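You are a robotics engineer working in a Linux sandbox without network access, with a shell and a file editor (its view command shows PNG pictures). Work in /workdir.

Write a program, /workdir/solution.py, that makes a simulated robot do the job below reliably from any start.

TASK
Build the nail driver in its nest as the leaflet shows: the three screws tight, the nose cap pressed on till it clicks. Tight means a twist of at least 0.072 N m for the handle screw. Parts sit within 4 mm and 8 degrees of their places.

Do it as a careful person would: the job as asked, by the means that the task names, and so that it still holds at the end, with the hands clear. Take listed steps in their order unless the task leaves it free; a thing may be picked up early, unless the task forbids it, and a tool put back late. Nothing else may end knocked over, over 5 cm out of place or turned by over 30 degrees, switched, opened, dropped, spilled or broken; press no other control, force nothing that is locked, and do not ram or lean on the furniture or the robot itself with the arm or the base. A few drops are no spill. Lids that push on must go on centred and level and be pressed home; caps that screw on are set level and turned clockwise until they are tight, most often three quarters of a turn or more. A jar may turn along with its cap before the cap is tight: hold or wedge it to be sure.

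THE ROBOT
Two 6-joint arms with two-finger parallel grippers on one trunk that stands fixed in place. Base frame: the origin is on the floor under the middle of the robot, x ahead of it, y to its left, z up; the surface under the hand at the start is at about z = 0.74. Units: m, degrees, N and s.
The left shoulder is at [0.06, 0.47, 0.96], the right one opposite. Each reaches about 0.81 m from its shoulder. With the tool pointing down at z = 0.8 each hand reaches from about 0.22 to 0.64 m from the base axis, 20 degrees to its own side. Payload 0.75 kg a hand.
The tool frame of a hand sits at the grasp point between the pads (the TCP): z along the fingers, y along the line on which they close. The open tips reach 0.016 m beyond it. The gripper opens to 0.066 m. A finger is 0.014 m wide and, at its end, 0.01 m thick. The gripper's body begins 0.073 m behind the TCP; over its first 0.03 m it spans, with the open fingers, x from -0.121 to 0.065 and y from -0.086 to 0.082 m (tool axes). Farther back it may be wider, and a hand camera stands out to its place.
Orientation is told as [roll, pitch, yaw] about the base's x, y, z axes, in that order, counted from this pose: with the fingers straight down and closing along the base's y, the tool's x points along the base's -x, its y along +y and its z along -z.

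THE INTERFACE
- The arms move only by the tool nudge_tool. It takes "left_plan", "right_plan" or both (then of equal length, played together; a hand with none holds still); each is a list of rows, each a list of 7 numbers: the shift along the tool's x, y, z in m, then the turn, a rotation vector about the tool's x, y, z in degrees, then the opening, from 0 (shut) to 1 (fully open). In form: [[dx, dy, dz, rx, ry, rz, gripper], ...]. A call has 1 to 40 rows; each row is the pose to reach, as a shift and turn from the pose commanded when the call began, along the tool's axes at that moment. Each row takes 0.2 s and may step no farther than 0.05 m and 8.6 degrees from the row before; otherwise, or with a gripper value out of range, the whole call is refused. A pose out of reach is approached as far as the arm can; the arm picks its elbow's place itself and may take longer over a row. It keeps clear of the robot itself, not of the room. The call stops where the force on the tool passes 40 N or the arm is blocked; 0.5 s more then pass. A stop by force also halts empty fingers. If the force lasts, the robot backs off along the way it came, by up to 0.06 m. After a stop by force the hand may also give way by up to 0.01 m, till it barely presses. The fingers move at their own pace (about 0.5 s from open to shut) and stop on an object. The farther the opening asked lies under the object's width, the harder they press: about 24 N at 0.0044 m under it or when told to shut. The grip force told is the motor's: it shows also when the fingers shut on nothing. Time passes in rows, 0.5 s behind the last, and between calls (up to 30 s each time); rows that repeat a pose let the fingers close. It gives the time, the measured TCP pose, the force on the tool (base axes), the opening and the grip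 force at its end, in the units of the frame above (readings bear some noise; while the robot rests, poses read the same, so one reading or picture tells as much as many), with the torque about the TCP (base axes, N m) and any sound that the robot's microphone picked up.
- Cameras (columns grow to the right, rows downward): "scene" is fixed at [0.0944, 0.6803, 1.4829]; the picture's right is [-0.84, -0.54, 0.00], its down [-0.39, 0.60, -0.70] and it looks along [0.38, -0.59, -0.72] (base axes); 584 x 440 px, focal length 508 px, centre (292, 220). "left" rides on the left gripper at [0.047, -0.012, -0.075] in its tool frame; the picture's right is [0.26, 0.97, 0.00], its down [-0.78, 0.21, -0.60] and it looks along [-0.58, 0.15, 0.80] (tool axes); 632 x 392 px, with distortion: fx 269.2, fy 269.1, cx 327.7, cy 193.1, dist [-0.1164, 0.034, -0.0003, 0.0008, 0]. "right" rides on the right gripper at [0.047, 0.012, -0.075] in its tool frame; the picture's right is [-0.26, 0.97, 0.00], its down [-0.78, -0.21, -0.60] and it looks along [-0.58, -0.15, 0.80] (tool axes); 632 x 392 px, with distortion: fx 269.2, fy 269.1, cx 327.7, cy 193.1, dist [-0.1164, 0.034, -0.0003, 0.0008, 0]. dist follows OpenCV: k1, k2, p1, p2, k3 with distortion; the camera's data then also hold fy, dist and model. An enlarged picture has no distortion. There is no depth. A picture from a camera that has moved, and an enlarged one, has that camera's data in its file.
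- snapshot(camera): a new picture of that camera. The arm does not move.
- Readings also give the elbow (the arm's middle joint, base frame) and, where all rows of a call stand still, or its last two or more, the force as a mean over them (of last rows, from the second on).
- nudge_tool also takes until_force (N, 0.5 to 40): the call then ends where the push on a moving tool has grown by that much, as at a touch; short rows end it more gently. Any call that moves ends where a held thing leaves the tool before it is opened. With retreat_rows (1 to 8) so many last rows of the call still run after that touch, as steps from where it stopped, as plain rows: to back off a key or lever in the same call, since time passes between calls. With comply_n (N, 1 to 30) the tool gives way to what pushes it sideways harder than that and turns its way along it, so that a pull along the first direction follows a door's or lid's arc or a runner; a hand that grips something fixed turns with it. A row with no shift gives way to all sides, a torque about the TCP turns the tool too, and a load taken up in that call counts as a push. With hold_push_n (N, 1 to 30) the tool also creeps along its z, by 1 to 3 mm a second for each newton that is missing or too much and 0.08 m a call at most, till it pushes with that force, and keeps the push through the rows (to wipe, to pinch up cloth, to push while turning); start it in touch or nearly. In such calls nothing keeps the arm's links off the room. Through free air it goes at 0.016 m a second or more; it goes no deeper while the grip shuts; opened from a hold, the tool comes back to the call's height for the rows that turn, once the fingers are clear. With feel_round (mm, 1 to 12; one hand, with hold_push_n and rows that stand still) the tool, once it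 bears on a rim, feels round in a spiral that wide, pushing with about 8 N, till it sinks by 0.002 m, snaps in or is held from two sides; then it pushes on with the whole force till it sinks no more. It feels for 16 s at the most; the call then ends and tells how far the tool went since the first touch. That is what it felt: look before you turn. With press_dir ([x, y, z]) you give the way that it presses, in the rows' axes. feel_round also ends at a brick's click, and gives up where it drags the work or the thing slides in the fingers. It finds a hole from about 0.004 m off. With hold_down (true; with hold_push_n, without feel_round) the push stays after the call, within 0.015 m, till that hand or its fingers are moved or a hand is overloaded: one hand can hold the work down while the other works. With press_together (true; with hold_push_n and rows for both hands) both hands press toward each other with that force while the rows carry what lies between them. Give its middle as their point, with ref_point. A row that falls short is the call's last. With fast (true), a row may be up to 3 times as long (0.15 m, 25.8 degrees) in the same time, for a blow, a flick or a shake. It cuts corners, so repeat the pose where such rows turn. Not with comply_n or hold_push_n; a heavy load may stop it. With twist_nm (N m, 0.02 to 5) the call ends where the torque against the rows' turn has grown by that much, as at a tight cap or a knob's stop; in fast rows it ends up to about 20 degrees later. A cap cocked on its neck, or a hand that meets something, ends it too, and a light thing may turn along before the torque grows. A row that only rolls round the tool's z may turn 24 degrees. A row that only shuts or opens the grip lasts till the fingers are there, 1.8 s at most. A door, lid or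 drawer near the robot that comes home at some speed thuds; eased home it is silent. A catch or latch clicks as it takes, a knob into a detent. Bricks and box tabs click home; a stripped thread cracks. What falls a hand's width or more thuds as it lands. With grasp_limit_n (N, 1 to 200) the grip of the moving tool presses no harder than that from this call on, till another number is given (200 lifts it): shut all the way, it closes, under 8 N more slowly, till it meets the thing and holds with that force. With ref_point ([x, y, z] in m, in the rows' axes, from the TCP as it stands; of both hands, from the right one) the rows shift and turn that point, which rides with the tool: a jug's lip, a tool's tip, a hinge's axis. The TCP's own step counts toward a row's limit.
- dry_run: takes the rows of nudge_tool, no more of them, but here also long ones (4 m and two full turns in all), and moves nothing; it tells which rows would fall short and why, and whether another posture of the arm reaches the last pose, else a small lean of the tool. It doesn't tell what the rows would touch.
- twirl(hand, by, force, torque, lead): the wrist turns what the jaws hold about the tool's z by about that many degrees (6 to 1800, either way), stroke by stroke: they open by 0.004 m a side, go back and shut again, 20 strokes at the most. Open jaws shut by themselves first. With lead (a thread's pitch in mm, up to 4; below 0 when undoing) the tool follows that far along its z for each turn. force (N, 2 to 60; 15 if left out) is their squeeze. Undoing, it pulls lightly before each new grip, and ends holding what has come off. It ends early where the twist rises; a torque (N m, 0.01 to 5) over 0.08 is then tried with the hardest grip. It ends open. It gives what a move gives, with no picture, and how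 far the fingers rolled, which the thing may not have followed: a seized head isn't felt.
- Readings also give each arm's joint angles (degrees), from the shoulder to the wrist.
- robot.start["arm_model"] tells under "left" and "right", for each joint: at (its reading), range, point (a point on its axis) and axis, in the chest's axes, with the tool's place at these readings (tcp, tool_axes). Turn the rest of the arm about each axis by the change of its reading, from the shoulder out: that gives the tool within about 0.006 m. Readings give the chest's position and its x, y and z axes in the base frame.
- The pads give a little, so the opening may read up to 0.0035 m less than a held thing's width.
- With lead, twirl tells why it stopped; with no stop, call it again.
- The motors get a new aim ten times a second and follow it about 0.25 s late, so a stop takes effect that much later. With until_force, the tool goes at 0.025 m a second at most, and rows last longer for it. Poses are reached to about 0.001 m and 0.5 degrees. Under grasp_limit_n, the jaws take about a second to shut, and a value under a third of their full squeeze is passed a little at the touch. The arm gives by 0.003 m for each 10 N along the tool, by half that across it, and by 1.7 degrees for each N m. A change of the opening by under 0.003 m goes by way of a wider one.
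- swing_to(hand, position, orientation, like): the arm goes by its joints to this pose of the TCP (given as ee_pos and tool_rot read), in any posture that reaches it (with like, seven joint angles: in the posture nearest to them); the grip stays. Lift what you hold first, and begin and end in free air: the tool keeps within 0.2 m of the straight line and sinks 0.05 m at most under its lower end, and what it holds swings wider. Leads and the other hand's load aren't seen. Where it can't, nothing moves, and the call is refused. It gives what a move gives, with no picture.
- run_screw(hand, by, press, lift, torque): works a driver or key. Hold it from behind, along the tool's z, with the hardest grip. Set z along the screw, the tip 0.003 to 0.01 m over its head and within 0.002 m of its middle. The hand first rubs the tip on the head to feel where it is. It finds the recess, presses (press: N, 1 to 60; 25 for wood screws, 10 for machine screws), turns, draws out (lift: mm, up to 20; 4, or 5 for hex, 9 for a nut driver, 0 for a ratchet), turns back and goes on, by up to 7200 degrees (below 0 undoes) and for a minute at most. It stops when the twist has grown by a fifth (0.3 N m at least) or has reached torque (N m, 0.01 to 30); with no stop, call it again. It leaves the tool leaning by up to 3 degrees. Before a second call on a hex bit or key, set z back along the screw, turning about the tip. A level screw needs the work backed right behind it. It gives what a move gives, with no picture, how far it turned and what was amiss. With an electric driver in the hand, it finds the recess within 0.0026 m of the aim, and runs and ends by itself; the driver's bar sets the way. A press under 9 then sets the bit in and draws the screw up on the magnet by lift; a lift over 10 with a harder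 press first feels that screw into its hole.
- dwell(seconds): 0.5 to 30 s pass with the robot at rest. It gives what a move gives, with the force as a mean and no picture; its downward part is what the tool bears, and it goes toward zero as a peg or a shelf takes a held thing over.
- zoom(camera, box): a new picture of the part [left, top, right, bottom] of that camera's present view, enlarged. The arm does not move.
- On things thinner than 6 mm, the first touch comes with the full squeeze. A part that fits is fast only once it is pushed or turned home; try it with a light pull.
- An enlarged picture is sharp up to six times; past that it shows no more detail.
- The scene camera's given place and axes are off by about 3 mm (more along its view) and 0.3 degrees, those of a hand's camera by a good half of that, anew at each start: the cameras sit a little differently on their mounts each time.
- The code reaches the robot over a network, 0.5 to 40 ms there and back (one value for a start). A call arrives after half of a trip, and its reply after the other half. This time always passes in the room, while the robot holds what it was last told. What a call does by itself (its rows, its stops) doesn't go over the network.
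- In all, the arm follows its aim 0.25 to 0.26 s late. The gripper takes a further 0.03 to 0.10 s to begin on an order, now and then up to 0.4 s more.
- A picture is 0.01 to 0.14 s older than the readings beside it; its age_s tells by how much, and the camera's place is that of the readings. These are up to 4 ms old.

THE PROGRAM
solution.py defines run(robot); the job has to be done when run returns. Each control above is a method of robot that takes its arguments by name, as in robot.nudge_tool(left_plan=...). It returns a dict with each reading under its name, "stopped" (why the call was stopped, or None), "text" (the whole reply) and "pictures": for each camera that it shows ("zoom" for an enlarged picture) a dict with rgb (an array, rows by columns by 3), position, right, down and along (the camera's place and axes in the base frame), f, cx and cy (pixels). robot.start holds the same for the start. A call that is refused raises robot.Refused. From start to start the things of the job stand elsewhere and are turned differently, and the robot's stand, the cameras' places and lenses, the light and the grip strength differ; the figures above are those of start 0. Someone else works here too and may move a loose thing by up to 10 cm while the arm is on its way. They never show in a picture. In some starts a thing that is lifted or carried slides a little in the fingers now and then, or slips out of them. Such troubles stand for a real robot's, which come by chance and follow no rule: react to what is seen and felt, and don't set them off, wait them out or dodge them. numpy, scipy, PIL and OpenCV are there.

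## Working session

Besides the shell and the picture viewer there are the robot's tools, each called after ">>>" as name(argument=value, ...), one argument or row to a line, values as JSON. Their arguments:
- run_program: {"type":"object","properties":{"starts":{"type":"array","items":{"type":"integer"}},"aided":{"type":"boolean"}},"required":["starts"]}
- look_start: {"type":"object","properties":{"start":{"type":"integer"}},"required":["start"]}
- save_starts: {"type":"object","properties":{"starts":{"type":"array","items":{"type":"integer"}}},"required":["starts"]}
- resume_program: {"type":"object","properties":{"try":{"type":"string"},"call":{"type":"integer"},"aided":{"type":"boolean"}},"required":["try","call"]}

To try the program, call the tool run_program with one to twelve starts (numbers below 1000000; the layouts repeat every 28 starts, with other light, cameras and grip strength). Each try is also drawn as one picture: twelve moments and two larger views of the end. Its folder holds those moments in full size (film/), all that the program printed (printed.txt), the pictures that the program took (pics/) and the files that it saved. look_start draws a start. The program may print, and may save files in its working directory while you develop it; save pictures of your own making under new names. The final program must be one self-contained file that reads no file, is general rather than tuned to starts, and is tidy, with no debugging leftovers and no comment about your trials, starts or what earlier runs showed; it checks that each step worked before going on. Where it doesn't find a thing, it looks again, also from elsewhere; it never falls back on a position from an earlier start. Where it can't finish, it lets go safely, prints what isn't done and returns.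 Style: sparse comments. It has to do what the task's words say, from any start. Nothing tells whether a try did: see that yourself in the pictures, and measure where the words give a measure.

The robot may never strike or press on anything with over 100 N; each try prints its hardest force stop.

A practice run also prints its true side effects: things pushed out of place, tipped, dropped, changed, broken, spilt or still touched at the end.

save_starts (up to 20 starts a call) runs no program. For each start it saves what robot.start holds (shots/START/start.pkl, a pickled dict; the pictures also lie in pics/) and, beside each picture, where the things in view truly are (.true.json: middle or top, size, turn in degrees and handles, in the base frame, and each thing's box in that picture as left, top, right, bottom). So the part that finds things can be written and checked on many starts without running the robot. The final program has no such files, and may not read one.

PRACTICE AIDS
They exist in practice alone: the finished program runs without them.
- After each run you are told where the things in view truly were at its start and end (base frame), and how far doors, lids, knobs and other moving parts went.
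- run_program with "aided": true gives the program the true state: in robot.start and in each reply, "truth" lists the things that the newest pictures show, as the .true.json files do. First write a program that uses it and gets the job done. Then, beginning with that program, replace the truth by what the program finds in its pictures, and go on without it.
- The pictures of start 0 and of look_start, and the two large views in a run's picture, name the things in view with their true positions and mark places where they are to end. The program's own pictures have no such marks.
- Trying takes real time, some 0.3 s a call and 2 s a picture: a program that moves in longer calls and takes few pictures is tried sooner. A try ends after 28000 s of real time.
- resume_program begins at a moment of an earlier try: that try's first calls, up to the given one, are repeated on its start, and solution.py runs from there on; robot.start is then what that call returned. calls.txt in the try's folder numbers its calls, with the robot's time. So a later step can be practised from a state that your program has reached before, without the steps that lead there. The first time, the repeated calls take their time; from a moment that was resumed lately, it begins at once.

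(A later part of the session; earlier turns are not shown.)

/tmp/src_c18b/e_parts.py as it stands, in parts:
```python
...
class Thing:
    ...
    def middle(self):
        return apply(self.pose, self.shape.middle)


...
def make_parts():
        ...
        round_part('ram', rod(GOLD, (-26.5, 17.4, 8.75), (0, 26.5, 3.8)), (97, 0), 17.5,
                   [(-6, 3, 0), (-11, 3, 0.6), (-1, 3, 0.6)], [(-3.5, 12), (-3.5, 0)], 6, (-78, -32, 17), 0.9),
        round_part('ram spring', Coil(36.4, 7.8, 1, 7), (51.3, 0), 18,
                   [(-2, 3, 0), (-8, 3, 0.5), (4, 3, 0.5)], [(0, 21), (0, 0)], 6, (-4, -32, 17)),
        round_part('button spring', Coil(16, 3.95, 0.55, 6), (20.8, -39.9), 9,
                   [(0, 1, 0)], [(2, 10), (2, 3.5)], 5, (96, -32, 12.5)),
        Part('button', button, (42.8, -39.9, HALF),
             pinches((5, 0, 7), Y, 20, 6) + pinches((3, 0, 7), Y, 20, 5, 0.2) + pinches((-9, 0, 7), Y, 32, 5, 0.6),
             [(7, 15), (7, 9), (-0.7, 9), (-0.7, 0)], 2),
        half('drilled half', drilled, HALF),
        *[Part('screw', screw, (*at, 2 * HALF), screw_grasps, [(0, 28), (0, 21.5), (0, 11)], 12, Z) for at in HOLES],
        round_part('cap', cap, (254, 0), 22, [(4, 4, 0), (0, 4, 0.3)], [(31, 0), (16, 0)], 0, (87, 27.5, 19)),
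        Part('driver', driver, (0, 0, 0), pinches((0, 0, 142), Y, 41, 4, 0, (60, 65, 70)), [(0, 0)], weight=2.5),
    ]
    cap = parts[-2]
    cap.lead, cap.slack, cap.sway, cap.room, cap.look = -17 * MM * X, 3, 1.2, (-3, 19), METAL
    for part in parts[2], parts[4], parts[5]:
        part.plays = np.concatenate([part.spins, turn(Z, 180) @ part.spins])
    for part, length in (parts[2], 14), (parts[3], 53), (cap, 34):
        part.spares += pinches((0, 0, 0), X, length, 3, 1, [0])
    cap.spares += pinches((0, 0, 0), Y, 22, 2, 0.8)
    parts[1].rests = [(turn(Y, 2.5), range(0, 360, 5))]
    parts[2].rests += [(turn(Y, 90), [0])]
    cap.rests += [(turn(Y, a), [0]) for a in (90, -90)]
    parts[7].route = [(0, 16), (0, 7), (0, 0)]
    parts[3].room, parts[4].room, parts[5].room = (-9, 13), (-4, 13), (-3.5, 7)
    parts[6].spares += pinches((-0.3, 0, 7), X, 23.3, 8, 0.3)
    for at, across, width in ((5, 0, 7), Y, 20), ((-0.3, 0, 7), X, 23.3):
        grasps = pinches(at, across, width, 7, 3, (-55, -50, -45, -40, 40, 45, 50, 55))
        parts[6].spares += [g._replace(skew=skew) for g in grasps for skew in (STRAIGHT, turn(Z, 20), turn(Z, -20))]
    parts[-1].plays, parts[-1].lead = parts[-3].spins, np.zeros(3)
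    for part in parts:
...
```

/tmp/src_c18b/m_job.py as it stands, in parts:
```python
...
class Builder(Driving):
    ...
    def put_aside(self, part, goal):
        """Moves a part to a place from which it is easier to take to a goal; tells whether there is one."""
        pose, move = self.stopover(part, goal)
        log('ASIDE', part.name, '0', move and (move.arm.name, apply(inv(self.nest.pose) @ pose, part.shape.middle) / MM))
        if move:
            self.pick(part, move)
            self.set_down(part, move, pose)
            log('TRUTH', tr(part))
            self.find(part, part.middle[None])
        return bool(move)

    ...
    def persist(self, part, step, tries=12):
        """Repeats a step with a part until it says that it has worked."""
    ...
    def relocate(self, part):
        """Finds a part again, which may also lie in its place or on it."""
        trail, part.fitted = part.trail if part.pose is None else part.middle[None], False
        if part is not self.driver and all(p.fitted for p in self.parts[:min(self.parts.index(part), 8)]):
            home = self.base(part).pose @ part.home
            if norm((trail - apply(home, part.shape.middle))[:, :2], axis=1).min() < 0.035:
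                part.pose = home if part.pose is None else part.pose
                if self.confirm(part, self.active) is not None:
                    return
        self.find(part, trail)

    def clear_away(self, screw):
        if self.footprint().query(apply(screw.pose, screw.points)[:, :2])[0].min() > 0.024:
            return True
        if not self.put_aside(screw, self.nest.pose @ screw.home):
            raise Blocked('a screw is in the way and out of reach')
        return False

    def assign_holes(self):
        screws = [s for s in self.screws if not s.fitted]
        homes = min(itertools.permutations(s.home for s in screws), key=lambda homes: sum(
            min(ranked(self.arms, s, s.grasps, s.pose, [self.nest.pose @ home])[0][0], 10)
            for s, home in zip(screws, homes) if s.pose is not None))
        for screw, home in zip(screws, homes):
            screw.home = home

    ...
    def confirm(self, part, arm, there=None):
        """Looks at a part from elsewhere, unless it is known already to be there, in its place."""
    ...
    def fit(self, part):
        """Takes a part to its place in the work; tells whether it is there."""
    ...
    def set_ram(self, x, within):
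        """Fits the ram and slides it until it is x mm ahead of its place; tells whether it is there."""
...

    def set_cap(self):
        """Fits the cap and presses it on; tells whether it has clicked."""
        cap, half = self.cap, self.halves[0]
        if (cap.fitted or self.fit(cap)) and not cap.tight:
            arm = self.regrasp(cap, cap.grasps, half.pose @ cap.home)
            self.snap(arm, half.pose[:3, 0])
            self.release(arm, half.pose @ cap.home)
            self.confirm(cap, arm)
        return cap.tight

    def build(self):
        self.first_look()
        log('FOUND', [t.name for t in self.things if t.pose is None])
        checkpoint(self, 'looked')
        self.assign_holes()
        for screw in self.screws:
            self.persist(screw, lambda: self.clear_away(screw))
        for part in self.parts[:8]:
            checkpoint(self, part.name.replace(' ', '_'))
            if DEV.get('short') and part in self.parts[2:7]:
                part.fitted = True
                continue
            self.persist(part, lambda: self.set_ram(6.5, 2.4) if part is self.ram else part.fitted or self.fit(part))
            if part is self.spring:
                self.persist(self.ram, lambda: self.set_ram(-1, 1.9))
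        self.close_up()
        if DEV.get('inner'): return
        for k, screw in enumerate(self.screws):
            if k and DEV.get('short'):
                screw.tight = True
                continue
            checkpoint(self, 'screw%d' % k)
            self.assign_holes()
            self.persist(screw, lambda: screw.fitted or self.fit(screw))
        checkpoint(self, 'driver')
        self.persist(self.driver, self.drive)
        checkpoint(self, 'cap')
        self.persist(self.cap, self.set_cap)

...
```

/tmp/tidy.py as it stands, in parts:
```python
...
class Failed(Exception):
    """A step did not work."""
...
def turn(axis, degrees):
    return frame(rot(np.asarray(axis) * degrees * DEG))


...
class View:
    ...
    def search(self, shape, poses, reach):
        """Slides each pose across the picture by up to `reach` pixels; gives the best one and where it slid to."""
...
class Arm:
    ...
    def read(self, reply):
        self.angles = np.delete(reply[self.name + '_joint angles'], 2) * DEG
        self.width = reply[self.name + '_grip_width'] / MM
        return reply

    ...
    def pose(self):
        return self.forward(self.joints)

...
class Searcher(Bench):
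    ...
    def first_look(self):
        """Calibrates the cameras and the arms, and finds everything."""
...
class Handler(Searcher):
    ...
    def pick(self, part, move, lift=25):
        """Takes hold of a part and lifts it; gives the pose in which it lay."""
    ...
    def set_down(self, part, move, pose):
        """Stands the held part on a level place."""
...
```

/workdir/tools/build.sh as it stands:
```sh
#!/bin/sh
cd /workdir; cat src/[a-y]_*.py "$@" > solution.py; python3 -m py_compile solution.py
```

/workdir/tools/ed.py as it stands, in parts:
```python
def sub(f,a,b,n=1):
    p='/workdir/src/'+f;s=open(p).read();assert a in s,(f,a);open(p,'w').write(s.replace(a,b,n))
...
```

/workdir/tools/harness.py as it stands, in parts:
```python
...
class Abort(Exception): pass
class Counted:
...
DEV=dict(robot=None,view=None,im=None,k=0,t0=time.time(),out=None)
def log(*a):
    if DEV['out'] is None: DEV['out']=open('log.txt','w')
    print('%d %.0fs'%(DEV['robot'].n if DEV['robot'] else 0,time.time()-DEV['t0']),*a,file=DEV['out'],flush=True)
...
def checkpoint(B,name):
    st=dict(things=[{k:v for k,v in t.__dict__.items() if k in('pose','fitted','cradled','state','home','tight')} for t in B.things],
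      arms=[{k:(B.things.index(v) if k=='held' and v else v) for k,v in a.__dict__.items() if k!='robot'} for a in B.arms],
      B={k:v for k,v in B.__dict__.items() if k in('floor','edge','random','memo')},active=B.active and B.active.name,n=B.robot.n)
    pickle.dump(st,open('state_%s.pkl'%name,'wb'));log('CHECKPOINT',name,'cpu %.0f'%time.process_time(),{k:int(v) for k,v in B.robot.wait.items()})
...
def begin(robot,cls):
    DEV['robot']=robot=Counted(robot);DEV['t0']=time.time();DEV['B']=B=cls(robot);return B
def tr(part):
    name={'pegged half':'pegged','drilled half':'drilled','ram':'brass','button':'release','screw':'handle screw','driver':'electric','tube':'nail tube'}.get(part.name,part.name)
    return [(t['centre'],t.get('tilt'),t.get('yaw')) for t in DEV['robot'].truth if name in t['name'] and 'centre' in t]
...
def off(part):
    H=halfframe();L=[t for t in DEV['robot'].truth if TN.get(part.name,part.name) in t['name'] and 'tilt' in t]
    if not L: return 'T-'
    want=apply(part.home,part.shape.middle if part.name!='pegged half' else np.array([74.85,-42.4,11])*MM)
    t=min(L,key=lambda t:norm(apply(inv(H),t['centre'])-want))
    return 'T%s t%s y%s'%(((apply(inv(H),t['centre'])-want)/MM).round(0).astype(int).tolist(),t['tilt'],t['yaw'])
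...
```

```bash
cd /workdir; cat src/h_search.py; sed -n 465,482p runs/047_start2032/calls.txt | cut -c1-200
```

```text
SURE = 0.6


class Searcher(Bench):
    """Looks round the table."""

    def shoot(self, arm, point, distance, choice=400, points=None, margin=20):
        """Goes to look at a point and takes a shot; None if the arm cannot get a view of it."""
        pose = self.vantage(arm, np.asarray(point), distance, choice)
        if pose is None:
            return None
        self.travel(arm, pose, SPAN)
        return self.shot(arm, points, margin)

    def nearer(self, point):
        return min(self.arms, key=lambda a: norm(a.shoulder - point) - 0.04 * (a is self.active))

    def overview(self, jog=0.0):
        spots = [(x + jog, y + jog, TABLE) for k, y in enumerate(np.arange(0.36, -0.5, -0.16))
                 for x in (0.32, 0.48, 0.64)[::(-1) ** k]] + [(0.52, -0.45 + jog, 0.85), (0.45, -0.3 + jog, 0.85)]
        shots = [self.shoot(self.left if y > -0.03 else self.right, (x, y, z), 0.39) for x, y, z in spots]
        return [shot for shot in shots if shot]

    def first_look(self):
        """Calibrates the cameras and the arms, and finds everything."""
        for arm in self.arms:
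            arm.settle()
        self.park(self.right)
        driver = self.driver
        for jog in (0, 0.05, -0.05):
            self.shots += self.overview(jog)
            for arm in self.arms:
                self.find_fingers(arm, self.shots)
            survey = Survey(self, self.shots)
            if self.nest.pose is None:
                self.edge = survey.table_edge()
                self.nest.pose = survey.find_nest()
            if self.nest.pose is None:
                continue
            for k in survey.best_views(NEST, self.nest.pose, 12):
                self.sight_nest(self.shots[k])
            survey = Survey(self, self.shots)
            self.leaflet.pose, driver.pose = survey.find_leaflet(), survey.find_driver()
            if self.leaflet.pose is not None and driver.pose is not None:
                break
        if self.nest.pose is None or driver.pose is None:
            raise Failed('the nest or the screwdriver was not found')
        if self.leaflet.pose is None:  # keep clear of the room behind the nest
            self.leaflet.pose = flat(self.nest.middle[0] + 0.25, self.nest.middle[1], TABLE, 0)
        self.rack.pose, self.floor = driver.pose, TABLE + 0.09
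        for arm in (self.right, self.left):
            self.tune(arm)
        self.take_stock(self.shots)
        self.floor = TABLE + 0.04

    def tune(self, arm):
        """Finishes an arm's calibration with near views of the nest."""
        for distance in np.linspace(0.28, 0.19, 6):
            shot = self.shoot(arm, self.nest.middle, distance, 12, apply(self.nest.pose, NEST.corners), 15)
            if shot:
                self.shots.append(shot)
                self.sight_nest(shot)

    def take_stock(self, shots):
        """Finds all that is missing in these shots."""
        if self.driver.pose is None and not self.held(self.driver):
            self.driver.pose = Survey(self, shots).find_driver()
            self.rack.pose = self.rack.pose if self.driver.pose is None else self.driver.pose
        if self.board.pose is None and any(p.cradled for p in self.parts):
            self.board.pose = Survey(self, shots).find_board()
        for part in self.missing():
            if part.cradled:
                part.pose = None if self.board.pose is None else self.board.pose @ part.cradle
            elif part in self.halves:
                part.pose = Survey(self, shots).find_part(part)
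        if self.stand.pose is None:
            self.stand.pose = Survey(self, shots).find_stand()
        small = [p for p in self.missing() if not p.cradled and p not in (*self.halves, self.driver)]
        for name in dict.fromkeys(p.name for p in small):
            alike, tried, doubtful = [p for p in small if p.name == name], [], [(0.5, None)]
            centre = alike[0].shape.middle
            for poses in Survey(self, shots).candidates(alike[0], 7)[:10]:
                middle = apply(poses[0], centre)
                if alike and all(norm(point - middle) > 0.02 for point in tried):
                    score, pose = self.inspect(alike[0], middle)
                    tried.append(middle if score < 0.5 else apply(pose, centre))
                    if score > SURE:
                        alike.pop(0).pose = pose
                    elif name != 'screw':
                        doubtful.append((score, pose))
            if alike:
                alike[0].pose = max(doubtful, key=lambda found: found[0])[1]

    def held(self, part):
        return any(arm.held is part for arm in self.arms)

    def missing(self):
        return [p for p in self.parts if p.pose is None and not p.fitted and not self.held(p)]

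    def lying(self, survey, part, point):
        """The poses round a point in which a part may lie, clear of what else is there."""
        terrain = self.terrain(part)
        others = [p.middle for p in self.parts if p is not part and p.pose is not None and p.name == part.name]
        others = cKDTree(np.vstack([apply(self.nest.pose, level(PINS + BOLTS, 0) * MM), *others])[:, :2])

        def free(P):
            shifted = P + np.vstack([np.zeros(3), circle((0, 0, 0), 3 * MM, n=8)])[:, None]
            buried = terrain.at(terrain.exact, shifted) - P[:, 2] > max(2, part.size / 20) * MM
            return buried.mean(axis=1).min() < 0.03 and others.query(P[:, :2])[0].min() > 4 * MM

        poses = survey.scan(part, point, max(14 + part.size / 6, part.size / 2))
        if part in self.screws:
            poses.append(placed(part.shape, point[:2], terrain.ground(point)))
        return [T for T in poses if free(apply(T, part.points))]

    def inspect(self, part, point, again=True):
        """Looks closely for a small part round a point; gives how well it shows, and where."""
        arm, size = self.nearer(point), part.size
        distance = max(0.2, 2.2 * size * MM)
        shots = [self.shoot(arm, point, distance, choice, point[None], 30 + 0.6 * size) for choice in (200, 8, 8)]
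        survey = Survey(self, [shot for shot in shots if shot])
        poses = self.lying(survey, part, point) if survey.views else []
        found = survey.best(part.shape, [[T] for T in poses], 3, shiny=part in self.screws)
        if part.cradle is not None and self.board.pose is not None and survey.views:
            cradle = self.board.pose @ part.cradle
            if norm((apply(cradle, part.shape.middle) - point)[:2]) < 0.02 + size / 3 * MM:
                score, pose = survey.examine(part.shape, [cradle], 8)
                found = max(found, (score + 0.12, pose), key=lambda fit: fit[0])
        for v in survey.views if found[1] is not None else (): show(v, part, found[1], found[0])
        log('inspect', part.name, point / MM, len(poses), '%.2f' % found[0], found[1] is not None and (apply(found[1], part.shape.middle) / MM, found[1][2, :3].round(1)))
        if again and 0.47 < found[0] <= SURE:
            return max(found, self.inspect(part, apply(found[1], part.shape.middle), False), key=lambda fit: fit[0])
        return found

    def find(self, part, trail):
        """Looks for a part round the places where it last was, then all over the table."""
        log('FIND', part.name, (trail / MM).ravel())
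        part.cradled, part.sought = part.cradled and not part.sought, True
        if not part.cradled and part not in (*self.halves, self.driver):
            part.pose = None
            score, pose = self.inspect(part, np.r_[trail[0, :2], TABLE + 0.015])
            if score > SURE:
                part.pose = pose
                return
        near = trail.mean(axis=0)
        for jog in (None, 0.04, -0.04):
            for thing in [self.board] + [p for p in self.parts if p.cradled] if part.cradled else [part]:
                thing.pose = None
            if jog is None:
                spots = [(near[0] + x, near[1] + y, TABLE) for x, y in ((0, 0), (.07, 0), (0, .08), (-.07, 0), (0, -.08))]
                shots = [shot for shot in (self.shoot(self.nearer(near), spot, 0.34) for spot in spots) if shot]
            else:
                shots = self.overview(jog)
            if shots:
                self.take_stock(shots)
            if part.pose is not None:
                return
        raise Failed('the %s was not found' % part.name)
465 983.5 s zoom
466 985.3 s nudge_tool
467 986.9 s nudge_tool
468 989.0 s nudge_tool
469 990.5 s nudge_tool
470 992.2 s nudge_tool
471 993.8 s nudge_tool
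472 995.3 s nudge_tool
473 996.6 s nudge_tool
474 998.5 s nudge_tool
475 1001.7 s nudge_tool
476 1007.9 s nudge_tool
477 1007.9 s zoom
478 1008.3 s zoom
479 1011.0 s nudge_tool
480 1011.0 s zoom
481 1011.5 s zoom
482 1014.7 s nudge_tool
```

```bash
cd /workdir; cat tools/dev.py; grep -n "self.spring\|self.ram\b" src/f_bench.py; grep -n "def vantage" -A32 src/f_bench.py; grep -n "def scan" -A28 src/g_survey.py;  grep -n "def candidates" -A36 src/g_survey.py; cat tools/tidy.py
```

```text
import sys,time,pickle,glob; sys.path.insert(0,'/workdir/tools'); sys.path.insert(0,'/workdir/src')
from viz import save,grid,ortho
from scipy.spatial import cKDTree
for f in sorted(glob.glob('/workdir/src/[a-y]_*.py')): exec(compile(open(f).read(),f,'exec'))
np.set_printoptions(precision=2,suppress=True,linewidth=200)
U6=np.r_[[MM]*3,[DEG]*3]
def draw(v,shape,pose,col=(0,255,0),im=None,gain=None,gap=3):
    if im is None:
        gain=gain or min(2.5,130/np.median(v.rgb[...,0]))
        im=np.clip(v.rgb*float(gain),0,255).astype(np.uint8)
    _,uv,n,_=v.edges(shape,inv(v.pose)@pose,gap)
    for p in uv: im[int(round(p[1])),int(round(p[0]))]=col
    return im
def campose(p): return frame(Rotation.from_matrix(np.array([p['right'],p['down'],p['along']]).T).as_matrix(),p['position'])
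def bundle(make,par,items,rounds=6,sig=2.0,wide=(4,2),fixed=()):
    """items: [view,pose,prior pose,cov,*args]; refines dict par of make(par,*args)"""
    keys=[k for k in par if k not in fixed];par=dict(par);p0=np.array([par[k] for k in keys],float)
    for w in np.geomspace(*wide,rounds):
        A=np.eye(len(keys))/sig**2;b=(p0-[par[k] for k in keys])/sig**2;gs=[];cache={}
        for it in items:
            v,T,prior,cov=it[:4];a=tuple(it[4:])
            if a not in cache: cache[a]=[make(par,*a)]+[make({**par,k:par[k]+.05},*a) for k in keys]
            S=cache[a][0]
            T,_,g=v.fit(S,prior,cov,w,T);it[1]=T;gs.append(g);C=inv(v.pose)@T
            P,uv,n,looks=v.edges(S,C)
            if len(P)<8: continue
            off=np.arange(-w-1,w+1.01,.25);s=v.strength(uv,n,looks,off)
            k=np.argmax(np.sqrt(np.maximum(s,0))*np.exp(-(off/w/1.5)**2)*(s>=np.roll(s,1,1))*(s>np.roll(s,-1,1)),1);miss=off[k]
            wt=np.clip((s[np.arange(len(k)),k]-.02)/.08,0,1)/(1+(miss/(.5*w))**2)**2/2
            seen=apply(C,P);sl=np.c_[n,-np.sum(n*seen[:,:2],1)/seen[:,2]]*v.f/seen[:,2:]@C[:3,:3];J=np.c_[sl,np.cross(P,sl)]
            def dist(S2):
                _,u2,n2,_=v.edges(S2,C,1.5);d,i=cKDTree(np.c_[u2,8*n2]).query(np.c_[uv,8*n]);return np.where(d<3,np.sum((u2[i]-uv)*n2[i],1),np.nan)
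            d0=dist(S);K=np.nan_to_num(np.array([(dist(S2)-d0)/.05 for S2 in cache[a][1:]]).T)
            K=np.clip(K,-2*v.f*MM/seen[:,2:],2*v.f*MM/seen[:,2:])
            W=inv(cov);Ip=W+J.T@(wt[:,None]*J);JK=J.T@(wt[:,None]*K);rp=J.T@(wt*miss)-W@untwist(inv(prior)@T)
            A+=K.T@(wt[:,None]*K)-JK.T@np.linalg.solve(Ip,JK);b+=K.T@(wt*miss)-JK.T@np.linalg.solve(Ip,rp)
        d=np.clip(np.linalg.solve(A,b),-1,1)
        for k,x in zip(keys,d): par[k]+=x
        print('good %.3f step %.2f'%(np.mean(gs),abs(d).max()))
    print(' '.join('%s=%.2f(%.2f)'%(k,par[k],s) for k,s in zip(keys,np.sqrt(np.diag(inv(A))))))
    return par
import json
def truth(s):
    out={}
    for f in glob.glob(f'/workdir/shots/{s}/pics/*.true.json'):
        for t in json.load(open(f))['things']:
            L=out.setdefault(t['name'],[])
            if not any(np.allclose(t['centre'],u['centre']) for u in L): L.append(t)
    return out
def mkview(l,w=66):
    v=View(dict(rgb=l[4],f=l[5],cx=l[6][0]+.5,cy=l[6][1]+.5),l[7],[(fingers(w),l[8])]);return v
def aspic(v): return dict(rgb=v.rgb,f=v.f,cx=v.centre[0]+.5,cy=v.centre[1]+.5,position=v.pose[:3,3],right=v.pose[:3,0],down=v.pose[:3,1],along=v.pose[:3,2])
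def sideview(v,c,ax,xr,yr,s,g=5,gain=1.6):
    ey=unit(np.cross(ax,c-v.pose[:3,3]));return ortho(aspic(v),c,ax,ey,xr,yr,s=s,grid=g,gain=gain)
102:        self.ram, self.spring, self.cap, self.driver = self.parts[3:5] + self.parts[11:]
185:    def vantage(self, arm, point, distance, choice=400):
186-        """A free pose from which the hand's camera looks down at a point; less choice gives more variety."""
187-        terrain = self.terrain()
188-        for _ in range(12):
189-            poses, sights, cost = self.outlooks(arm, point, distance, choice, 0.35)
190-            for k in np.argsort(cost + 20 * sights[:, 2])[:np.isfinite(cost).sum()]:
191-                if arm.reaches(poses[k], 12) and terrain.flight_lift(arm, poses[k], SPAN) < 0:
192-                    return poses[k]
193-            distance *= 1.05
194-        return None
195-
196-    def side_path(self, worker, points, tools, across):
197-        """A path for the free hand to where it sees the points from the side, with the worker at these poses."""
198-        arm, terrain, point = self.other(worker), self.terrain(), points.mean(axis=0)
199-        taken = cKDTree(np.vstack([worker.body(T) for T in tools]))
200-        own = unit(point - (tools[0] @ worker.mount)[:3, 3])
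201-        blockers = [(shape, inv(tools[0])) for shape in (PALM, fingers(worker.width))]
202-        blockers += [(t.shape, inv(t.pose)) for t in self.things if t.pose is not None]
203-        draws = [(d, *self.outlooks(arm, point, d, 500, 0.55)) for d in (0.18, 0.21, 0.25, 0.3)]
204-        poses = np.vstack([draw[1] for draw in draws])
205-        cost = np.concatenate([strain / 3 + 4 * (sights @ own) ** 2 + ((sights[:, 2] + 0.5) / 0.2) ** 2 + 20 * d
206-                               + 8 * (sights @ across) ** 2 for d, _, sights, strain in draws])
207-
208-        def apart(T):
209-            return taken.query(arm.body(T), distance_upper_bound=0.04)[0].min() > 0.035
210-
211-        def in_sight(T):
212-            eye = apply(T, arm.mount[:3, 3])
213-            return not (OPEN.hides(arm.mount[:3, 3], apply(inv(T), points), 6 * MM).any()
214-                        or any(shape.hides(apply(back, eye), apply(back, points), MM).any() for shape, back in blockers))
215-
216-        for T in poses[np.argsort(cost)[:min(np.isfinite(cost).sum(), 400)]]:
217-            if arm.reaches(T, 10) and in_sight(T) and apart(T) and terrain.flight_lift(arm, T, SPAN) < 0:
123:    def scan(self, part, point, reach):
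124-        """The poses within `reach` mm of a point in which a part's outline shows best in all views together."""
125-        terrain, found, step = self.bench.terrain(part), [], max(1.25, part.size / 50)
126-        steps = np.arange(-reach, reach + 1, step) * MM
127-        shifts = np.dstack([*np.meshgrid(steps, steps), np.zeros((len(steps),) * 2)])
128-        floors = terrain.at(terrain.exact, point + shifts)
129-        levels, counts = np.unique(floors.round(4), return_counts=True)
130-        slopes = []
131-        for view, mask in zip(self.views, self.masks):
132-            blur = 0.36 * step * MM * view.f / norm(view.pose[:3, 3] - point)
133-            smooth = cv2.GaussianBlur(np.log(view.soft), (0, 0), blur)
134-            slopes.append([cv2.Sobel(smooth, -1, *d, ksize=1, scale=-blur) * mask[..., None] for d in ((1, 0), (0, 1))])
135-        for ground, (attitude, angles) in itertools.product(levels[counts > 0.12 * floors.size], part.rests):
136-            tried = []
137-            for pose in turned(part.shape, placed(part.shape, point[:2], ground, attitude), angles):
138-                score, points = 0, 30
139-                for view, slope in zip(self.views, slopes):
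140-                    P, _, normals, looks = view.edges(part.shape, inv(view.pose) @ pose, 9)
141-                    if len(P):
142-                        uv = np.float32(view.project(apply(pose, P)[:, None] + shifts.reshape(-1, 3)))
143-                        fall = sum(cv2.remap(s, uv, None, cv2.INTER_LINEAR) * n[:, None, None] for s, n in zip(slope, normals.T))
144-                        fall = np.moveaxis(fall.reshape(-1, *shifts.shape), -1, 1)
145-                        score, points = score + cv2.dilate(agreement(fall, looks).sum(axis=0), np.ones((2, 2))), points + len(P)
146-                score = score / points * (abs(cv2.erode(floors, np.ones((5, 5))) - ground) < MM)
147-                tried.append((score.max(), frame(p=shifts.reshape(-1, 3)[score.argmax()]) @ pose))
148-            found += [(*f, least) for f, least in zip(sorted(tried, key=lambda f: -f[0]), (0.3, 0.6, 0.6))]
149-        found.sort(key=lambda f: -f[0])
150-        return [pose for merit, pose, least in found if merit > least * found[0][0]]
151-
192:    def candidates(self, part, count):
193-        """Where a loose part may be, in any way that it can rest: groups of poses, the likeliest first."""
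194-        terrain, groups = self.bench.terrain(part), []
195-        images = self.specks(25 if part.size > 100 else 11) if part.look in (METAL, CHROME) else self.tinted(part.look, 0.6)
196-        for attitude, angles in part.rests:
197-            *sides, height = np.ptp(apply(attitude, part.shape.corners), axis=0) / MM
198-            heights = [0.45 * height, 0.7 * height, height] if height > 25 else [0.7 * height]
199-            for xy, merit in self.spots(images, heights, 0.8 * np.sqrt(np.prod(sides)), count):
200-                groups.append((merit, turned(part.shape, placed(part.shape, xy, terrain.ground(xy), attitude), angles)))
201-        groups.sort(key=lambda g: -g[0])
202-        return [poses for _, poses in groups]
203-
204-    def find_part(self, part):
205-        return self.pose_of(part.shape, self.candidates(part, 5), 8 + part.size / 4, 0.6)
# writes the final file: src without the development lines
import glob,re,sys
s=''.join(open(f).read() for f in sorted(glob.glob('/workdir/src/[a-y]_*.py')))+open('/workdir/tools/main.py').read()
s=re.sub(r"(?m)^ *if (k and )?DEV\.get\('short'\).*\n.*\n *continue\n",'',s)
s=re.sub(r"(?m)^ *(log\(|show\(|checkpoint\(|DEV\[|if DEV\.|(if|for) .*: show\().*\n",'',s)
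for a,b in [
 ("pose, true, shares))","pose, true))"),("_, pose, true, shares = max","_, pose, true = max"),
 ("for k, (pose, cov, cost) in enumerate(guesses):","for pose, cov, cost in guesses:"),("pose, shares, k))","pose, shares))"),("_, pose, shares, k = max","_, pose, shares = max"),
 ("for k, screw in enumerate(self.screws):","for screw in self.screws:"),
 ("/ MM, seen))\n        share, place, seen = max","/ MM))\n        share, place = max"),
 ("reply = arm.push(raised(tool, (arm.pose","arm.push(raised(tool, (arm.pose"),
 ]:
    assert s.count(a)==1,(a,s.count(a));s=s.replace(a,b)
s=re.sub(r"\n+(# -{20,})",r"\n\n\n\1",s)
assert not re.search(r"\b(DEV|log|show|checkpoint|U6)\b",s.replace('np.log','').replace('log RGB','').replace('show ','').replace('show.','')),re.findall(r".*\b(?:DEV|log|checkpoint|U6)\b.*",s.replace('np.log',''))
open(sys.argv[1],'w').write(s)
```

```bash
cd /workdir; cat tools/harness.py; cat tools/mock.py | head -90
```

```text
# ---- development harness
import pickle, os, time, traceback
np.set_printoptions(precision=2,suppress=True,linewidth=200)
U6=np.r_[[MM]*3,[DEG]*3]
class Abort(Exception): pass
class Counted:
    def __init__(s,r): s.r,s.n,s.start,s.truth,s.t=r,0,r.start,[],0;s.Refused=r.Refused;s.wait={};s.stops=0;s.start={**pickle.load(open('/workdir/shots/0/start.pkl','rb')),**r.start}
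    def __getattr__(s,name):
        f=getattr(s.r,name)
        def g(**k):
            t=time.time();out=f(**k);s.n+=1;s.wait[name]=s.wait.get(name,0)+time.time()-t;s.stops+='force' in str(out.get('stopped'));s.t=out.get('time',s.t);s.last=out
            if out.get('truth') and out.get('pictures'): s.truth=out['truth']
            if s.stops==DEV.get('most',8) or s.n==1250: s.stops+=1;raise Abort()
            return out
        return g
DEV=dict(robot=None,view=None,im=None,k=0,t0=time.time(),out=None)
def log(*a):
    if DEV['out'] is None: DEV['out']=open('log.txt','w')
    print('%d %.0fs'%(DEV['robot'].n if DEV['robot'] else 0,time.time()-DEV['t0']),*a,file=DEV['out'],flush=True)
def show(view,thing,pose,share):
    if not hasattr(view,'dev'):
        view.dev=D={};D['k']=0;DEV['i']=DEV.get('i',0)+1;D['name']='v%04d_%03d'%(DEV['robot'].n,DEV['i'])
        D['im']=np.clip(view.rgb*float(min(2.2,110/np.median(view.rgb[...,0]))),0,255).astype(np.uint8)
        D['rec']=dict(rgb=cv2.imencode('.png',view.rgb,[cv2.IMWRITE_PNG_COMPRESSION,1])[1],f=view.f,centre=view.centre,pose=view.pose,fits=[],
            blockers=[(next((t.name for t in DEV['B'].things if t.shape is s),99. if s is PALM else float(abs(s.solids[0].corners[:,1]).min()*2000-.2)),view.pose@inv(b)) for s,b,_,_ in view.blockers])
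    D=view.dev;im=D['im'];col=[(0,255,0),(0,255,255),(255,255,0),(255,0,255)][D['k']%4];D['k']+=1
    for p in view.edges(thing.shape,inv(view.pose)@pose,4)[1]: im[int(round(p[1])),int(round(p[0]))]=col
    cv2.putText(im,'%s %.2f'%(thing.name,share),(3,14+14*D['k']),0,.45,col,1)
    cv2.imwrite(D['name']+'.jpg',im[...,::-1],[cv2.IMWRITE_JPEG_QUALITY,92]);D['rec']['fits'].append((thing.name,pose,share));pickle.dump(D['rec'],open(D['name']+'.pkl','wb'))
def checkpoint(B,name):
    st=dict(things=[{k:v for k,v in t.__dict__.items() if k in('pose','fitted','cradled','state','home','tight')} for t in B.things],
      arms=[{k:(B.things.index(v) if k=='held' and v else v) for k,v in a.__dict__.items() if k!='robot'} for a in B.arms],
      B={k:v for k,v in B.__dict__.items() if k in('floor','edge','random','memo')},active=B.active and B.active.name,n=B.robot.n)
    pickle.dump(st,open('state_%s.pkl'%name,'wb'));log('CHECKPOINT',name,'cpu %.0f'%time.process_time(),{k:int(v) for k,v in B.robot.wait.items()})
def restore(B,f):
    st=pickle.load(open(f,'rb'))
    for t,d in zip(B.things,st['things']): t.__dict__.update(d)
    for a,d in zip(B.arms,st['arms']):
        a.__dict__.update(d)
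        if d['held'] is not None: a.held=B.things[d['held']]
    B.__dict__.update(st['B']);B.active=st['active'] and getattr(B,st['active']);B.robot.n=st['n']
    if B.parts[7].fitted: B.close_up()
def begin(robot,cls):
    DEV['robot']=robot=Counted(robot);DEV['t0']=time.time();DEV['B']=B=cls(robot);return B
def tr(part):
    name={'pegged half':'pegged','drilled half':'drilled','ram':'brass','button':'release','screw':'handle screw','driver':'electric','tube':'nail tube'}.get(part.name,part.name)
    return [(t['centre'],t.get('tilt'),t.get('yaw')) for t in DEV['robot'].truth if name in t['name'] and 'centre' in t]
TN={'pegged half':'pegged','drilled half':'drilled','ram':'brass','button':'release','screw':'handle screw','driver':'electric','tube':'nail tube'}
def halfframe():
    B=DEV['B']
    for t in DEV['robot'].truth:
        if 'pegged' in t['name'] and B.parts[0].fitted: DEV['H']=flat(*t['centre'],t['yaw']*DEG)@shift(-74.85,42.4,-11)
    return DEV.get('H',B.nest.pose)
def off(part):
    H=halfframe();L=[t for t in DEV['robot'].truth if TN.get(part.name,part.name) in t['name'] and 'tilt' in t]
    if not L: return 'T-'
    want=apply(part.home,part.shape.middle if part.name!='pegged half' else np.array([74.85,-42.4,11])*MM)
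    t=min(L,key=lambda t:norm(apply(inv(H),t['centre'])-want))
    return 'T%s t%s y%s'%(((apply(inv(H),t['centre'])-want)/MM).round(0).astype(int).tolist(),t['tilt'],t['yaw'])
def bit():
    B=DEV['B']
    if not B.robot.start.get('truth') and not DEV['robot'].truth: return ''
    DEV['robot'].zoom(camera='right',box=[0,0,632,392]);T=DEV['robot'].truth
    sh=[t for t in T if 'shaft' in t['name']];S=[t for t in T if t['name']=='handle screw']
    if not sh: return 'B-'
    sh=sh[0];p=np.array(sh['pivot'])
    if not S: return 'B%s'%(p/MM)
    s=min(S,key=lambda t:norm(t['centre']-p))
    return 'B%s z%.0f sz%.0f ax%s turn %.0f yaw %.0f'%(((p-s['centre'])[:2]/MM).round(0),p[2]/MM-780,s['centre'][2]/MM-769.5,sh['axis'][:2],sh['now'],s['yaw'])
def said(r): return [l for l in r['text'].split('\n') if not l.startswith(('left','right','chest','time'))],r['right_ft_force']
def final():
    B=DEV['B']
    for p in B.parts[:12]:
        log('FINAL',p.name,off(p))
Bench.part=lambda self,name: next(t for t in self.things if t.name==name)
# usage: mock.py FILE STATE.pkl [seed] [trouble]   -- runs the job's logic on an ideal robot with stubbed vision
import sys,pickle,time,traceback,collections
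src=open(sys.argv[1]).read().split('# ---- development harness')[0]
G={'__name__':'sol'};exec(compile(src,sys.argv[1],'exec'),G);globals().update({k:v for k,v in G.items() if k[:2]!='__'})
rng=np.random.default_rng(int(sys.argv[3]) if len(sys.argv)>3 else 0);trouble=float(sys.argv[4]) if len(sys.argv)>4 else 0
np.set_printoptions(precision=2,suppress=True,linewidth=200)
seen=collections.Counter()
def log(*a):
    seen[a[0].split()[0]]+=1
    if a[0] in('LOST','ASIDE','BLOCKED','FIND') or len(sys.argv)>5: print(R.n,*[str(x)[:70] for x in a])
G.update(log=log,show=lambda *a:0,tr=lambda p:'',off=lambda p:'',bit=lambda:'',said=lambda r:'',checkpoint=lambda *a:0,DEV={},U6=np.r_[[MM]*3,[DEG]*3])
class Robot:
    class Refused(Exception): pass
    def __init__(s): s.start=pickle.load(open('/workdir/shots/0/start.pkl','rb'));s.r=dict(s.start);s.n=0;s.cmd={};s.want=None;s.t=0
    def arm(s,n): return getattr(B,n)
    def put(s,n,T):
        a=s.arm(n);s.cmd[n]=T;q=a.inverse(T);q0=q-a.lead(q+a.offsets,np.zeros(6));q0=q-a.lead(q0+a.offsets,np.zeros(6))
        q0=q0+rng.normal(size=6)*.04*DEG
        if s.force: q0=a.inverse(frame(p=s.force)@a.forward(q0)) if 0 else q0
        s.r[n+'_joint angles']=np.insert(q0/DEG,2,0)
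    force=0
    def reply(s,text=''): s.n+=1;s.t+=3;return {**s.r,'time':s.t,'stopped':None,'text':text}
    def swing_to(s,hand,position,orientation):
        s.put(hand,frame(Rotation.from_euler('xyz',orientation,degrees=True).as_matrix()@DOWN,position));return s.reply()
    def nudge_tool(s,**k):
        n='left' if 'left_plan' in k else 'right';rows=np.array(k[n+'_plan'],float);a=s.arm(n)
        assert len(rows)<=40 and np.isfinite(rows).all() and 0<=rows[:,6].min() and rows[:,6].max()<=1
        s.put(n,s.cmd.get(n,a.forward(a.aim))@twist(np.r_[rows[-1,:3],rows[-1,3:6]*DEG]))
        w=rows[-1,6]*66
        if w==0: w=a.width if a.held else s.want-1
        if (w!=rows[-1,6]*66) and rng.random()<trouble*.01: w=0
        s.r[n+'_grip_width']=w*MM
        return s.reply('snap' if a.held is B.cap and rng.random()<.2 and sys._getframe(4).f_code.co_name=='snap' else '')
    def zoom(s,camera,box):
        s.n+=1;return {'pictures':{'zoom':dict(rgb=np.zeros((8,8,3),np.uint8),f=500,cx=4,cy=4)}}
def track(self,shape,poses,cov,reach):
    T=poses[0];who=sys._getframe(1).f_code.co_name
    if who=='locate' and rng.random()<trouble*.1: T=frame(p=Z*5*MM)@T
    elif who=='locate': T=frame(p=rng.normal(size=3)*.2*MM)@T
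    if who in('check','sight','rise') and rng.random()<trouble*.1: return T,cov,.2
    return T,cov/2,.8
View.track=track
R=Robot();st=pickle.load(open(sys.argv[2],'rb'))
def first_look(self):
    global B;B=self
    for t,d in zip(B.things,st['things']): t.__dict__.update(d)
    for a,d in zip(B.arms,st['arms']):
        a.__dict__.update({k:v for k,v in d.items() if k!='held'});R.r[a.name+'_joint angles']=np.insert(a.angles/DEG,2,0)
    B.floor,B.edge=st['B']['floor'],st['B']['edge'];B.active=st['active'] and getattr(B,st['active'])
Searcher.first_look=first_look
def inspect(self,part,point):
    self.shoot(self.nearer(point),point,.2)
    xy=point[:2] if self.terrain(part).at(self.terrain(part).wide,point[:2])<TABLE+.007 else B.nest.middle[:2]+(-.13,-.2)
    return .8,placed(part.shape,xy,TABLE)
Searcher.inspect=inspect
def take_stock(self,shots):
    for t,d in zip(B.things,st['things']):
        if t.pose is None and not getattr(t,'fitted',0) and not self.held(t): t.pose=d['pose']
Searcher.take_stock=take_stock
pick0=Handler.pick
def pick(self,part,move,*a): R.want=move.grasp.width;return pick0(self,part,move,*a)
Handler.pick=pick
t=time.time()
if 'run' in G: G['run'](R)
else:
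    B=Builder(R)
    try: B.build()
    except Failed as e: print('FAILED',e)
    B.leave();print('undone',B.undone())
print('calls',R.n,'%.0fs'%(time.time()-t),dict(seen))
```

```bash
cd /workdir; cp -r src /tmp/src_c19a; cat > /tmp/e1.py <<'EOF'
exec(open('/workdir/tools/ed.py').read())
sub('e_parts.py',"[(7, 15), (7, 9), (-0.7, 9), (-0.7, 0)], 2),","[(7, 15), (7, 5.5), (-0.7, 5.5), (-0.7, 0)], 2),")
sub('e_parts.py',"    parts[2].rests += [(turn(Y, 90), [0])]\n","    for part in parts[2], parts[5]:\n        part.rests += [(turn(Y, 90), [0])]\n")
sub('m_job.py',"""            self.pick(part, move)
            self.set_down(part, move, pose)""","""            self.pick(part, move)
            part.fitted = False
            self.set_down(part, move, pose)""")
sub('m_job.py',"""        trail, part.fitted = part.trail if part.pose is None else part.middle[None], False
        if part is not self.driver and all(p.fitted for p in self.parts[:min(self.parts.index(part), 8)]):
""","""        due = part.fitted or all(p.fitted for p in self.parts[:min(self.parts.index(part), 8)])
        trail, part.fitted = part.trail if part.pose is None else part.middle[None], False
        if due and part is not self.driver:
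""")
sub('m_job.py',"""    def set_cap(self):""","""    def keep_spring(self, spring, button):
        \"\"\"Makes sure that the button has not thrown its spring out, and else fits both again.\"\"\"
        for _ in range(3):
            if self.confirm(spring, self.active):
                return
            DEV['again']()
            self.persist(button, lambda: not button.fitted or self.put_aside(button, self.halves[0].pose @ button.home))
            self.relocate(spring)
            for part in spring, button:
                self.persist(part, lambda: part.fitted or self.fit(part))
        if not self.confirm(spring, self.active):
            raise Failed('the button spring does not stay in its groove')

    def set_cap(self):""")
sub('m_job.py',"""                self.persist(self.ram, lambda: self.set_ram(-1, 1.9))
""","""                self.persist(self.ram, lambda: self.set_ram(-1, 1.9))
            elif part.name == 'button':
                self.keep_spring(self.parts[5], part)
""")
EOF
python /tmp/e1.py
cat > tools/main_btn.py <<'EOF'
def run(robot):
    cv2.setNumThreads(1)
    B=begin(robot,Builder)
    import re
    k=int(re.search(r'start(\d+)',os.getcwd())[1])
    spring,button=B.parts[5:7];good=spring.route,button.route
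    def again(): spring.route,button.route=good;log('AGAIN',tr(spring))
    DEV['again']=again
    f0=Counted.__getattr__
    def f1(s,name):
        if time.time()>END: raise Abort()
        return f0(s,name)
    Counted.__getattr__=f1
    spring.route=[(5,10),(5,3.5)]
    if k in OLD: button.route=[(7,15),(7,11),(-.7,11),(-.7,0)]
    try:
        B.first_look()
        B.assign_holes()
        for screw in B.screws: B.persist(screw,lambda:B.clear_away(screw))
        p=B.parts[0];B.persist(p,lambda:p.fitted or B.fit(p))
        for p in B.parts[1:5]: p.fitted=True
        keep=spring.pose;spring.pose=B.halves[0].pose@spring.home
        log('EMPTY',B.confirm(spring,B.active))
        spring.pose,spring.fitted=keep,False
        if k in SKIP: spring.pose,spring.fitted,spring.cradled=B.halves[0].pose@spring.home,True,False
        for p in spring,button: B.persist(p,lambda:p.fitted or B.fit(p))
        checkpoint(B,'button')
        B.keep_spring(spring,button)
        log('KEPT',off(spring),off(button))
        for _ in range(2): log('FULL',B.confirm(spring,B.active))
    except Abort: log('ABORT');return
    except Exception: log(traceback.format_exc())
OLD=(2998,3000,3014,3026)
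SKIP=(3028,)
EOF
echo "END=$(date -d '05:31' +%s)" >> tools/main_btn.py
tools/build.sh tools/harness.py tools/main_btn.py; python tools/lint.py solution.py
python tools/tidy.py /tmp/t.py; (OMP_NUM_THREADS=1 timeout 100 python tools/mock.py /tmp/t.py runs/043_start229/state_looked.pkl)
```

```text
undefined set()
self attrs set()
unused {'undone', 'build', 'leave', 'final', 'run', 'restore', '_'}
The nail driver is built.
calls 483 28s {}
```

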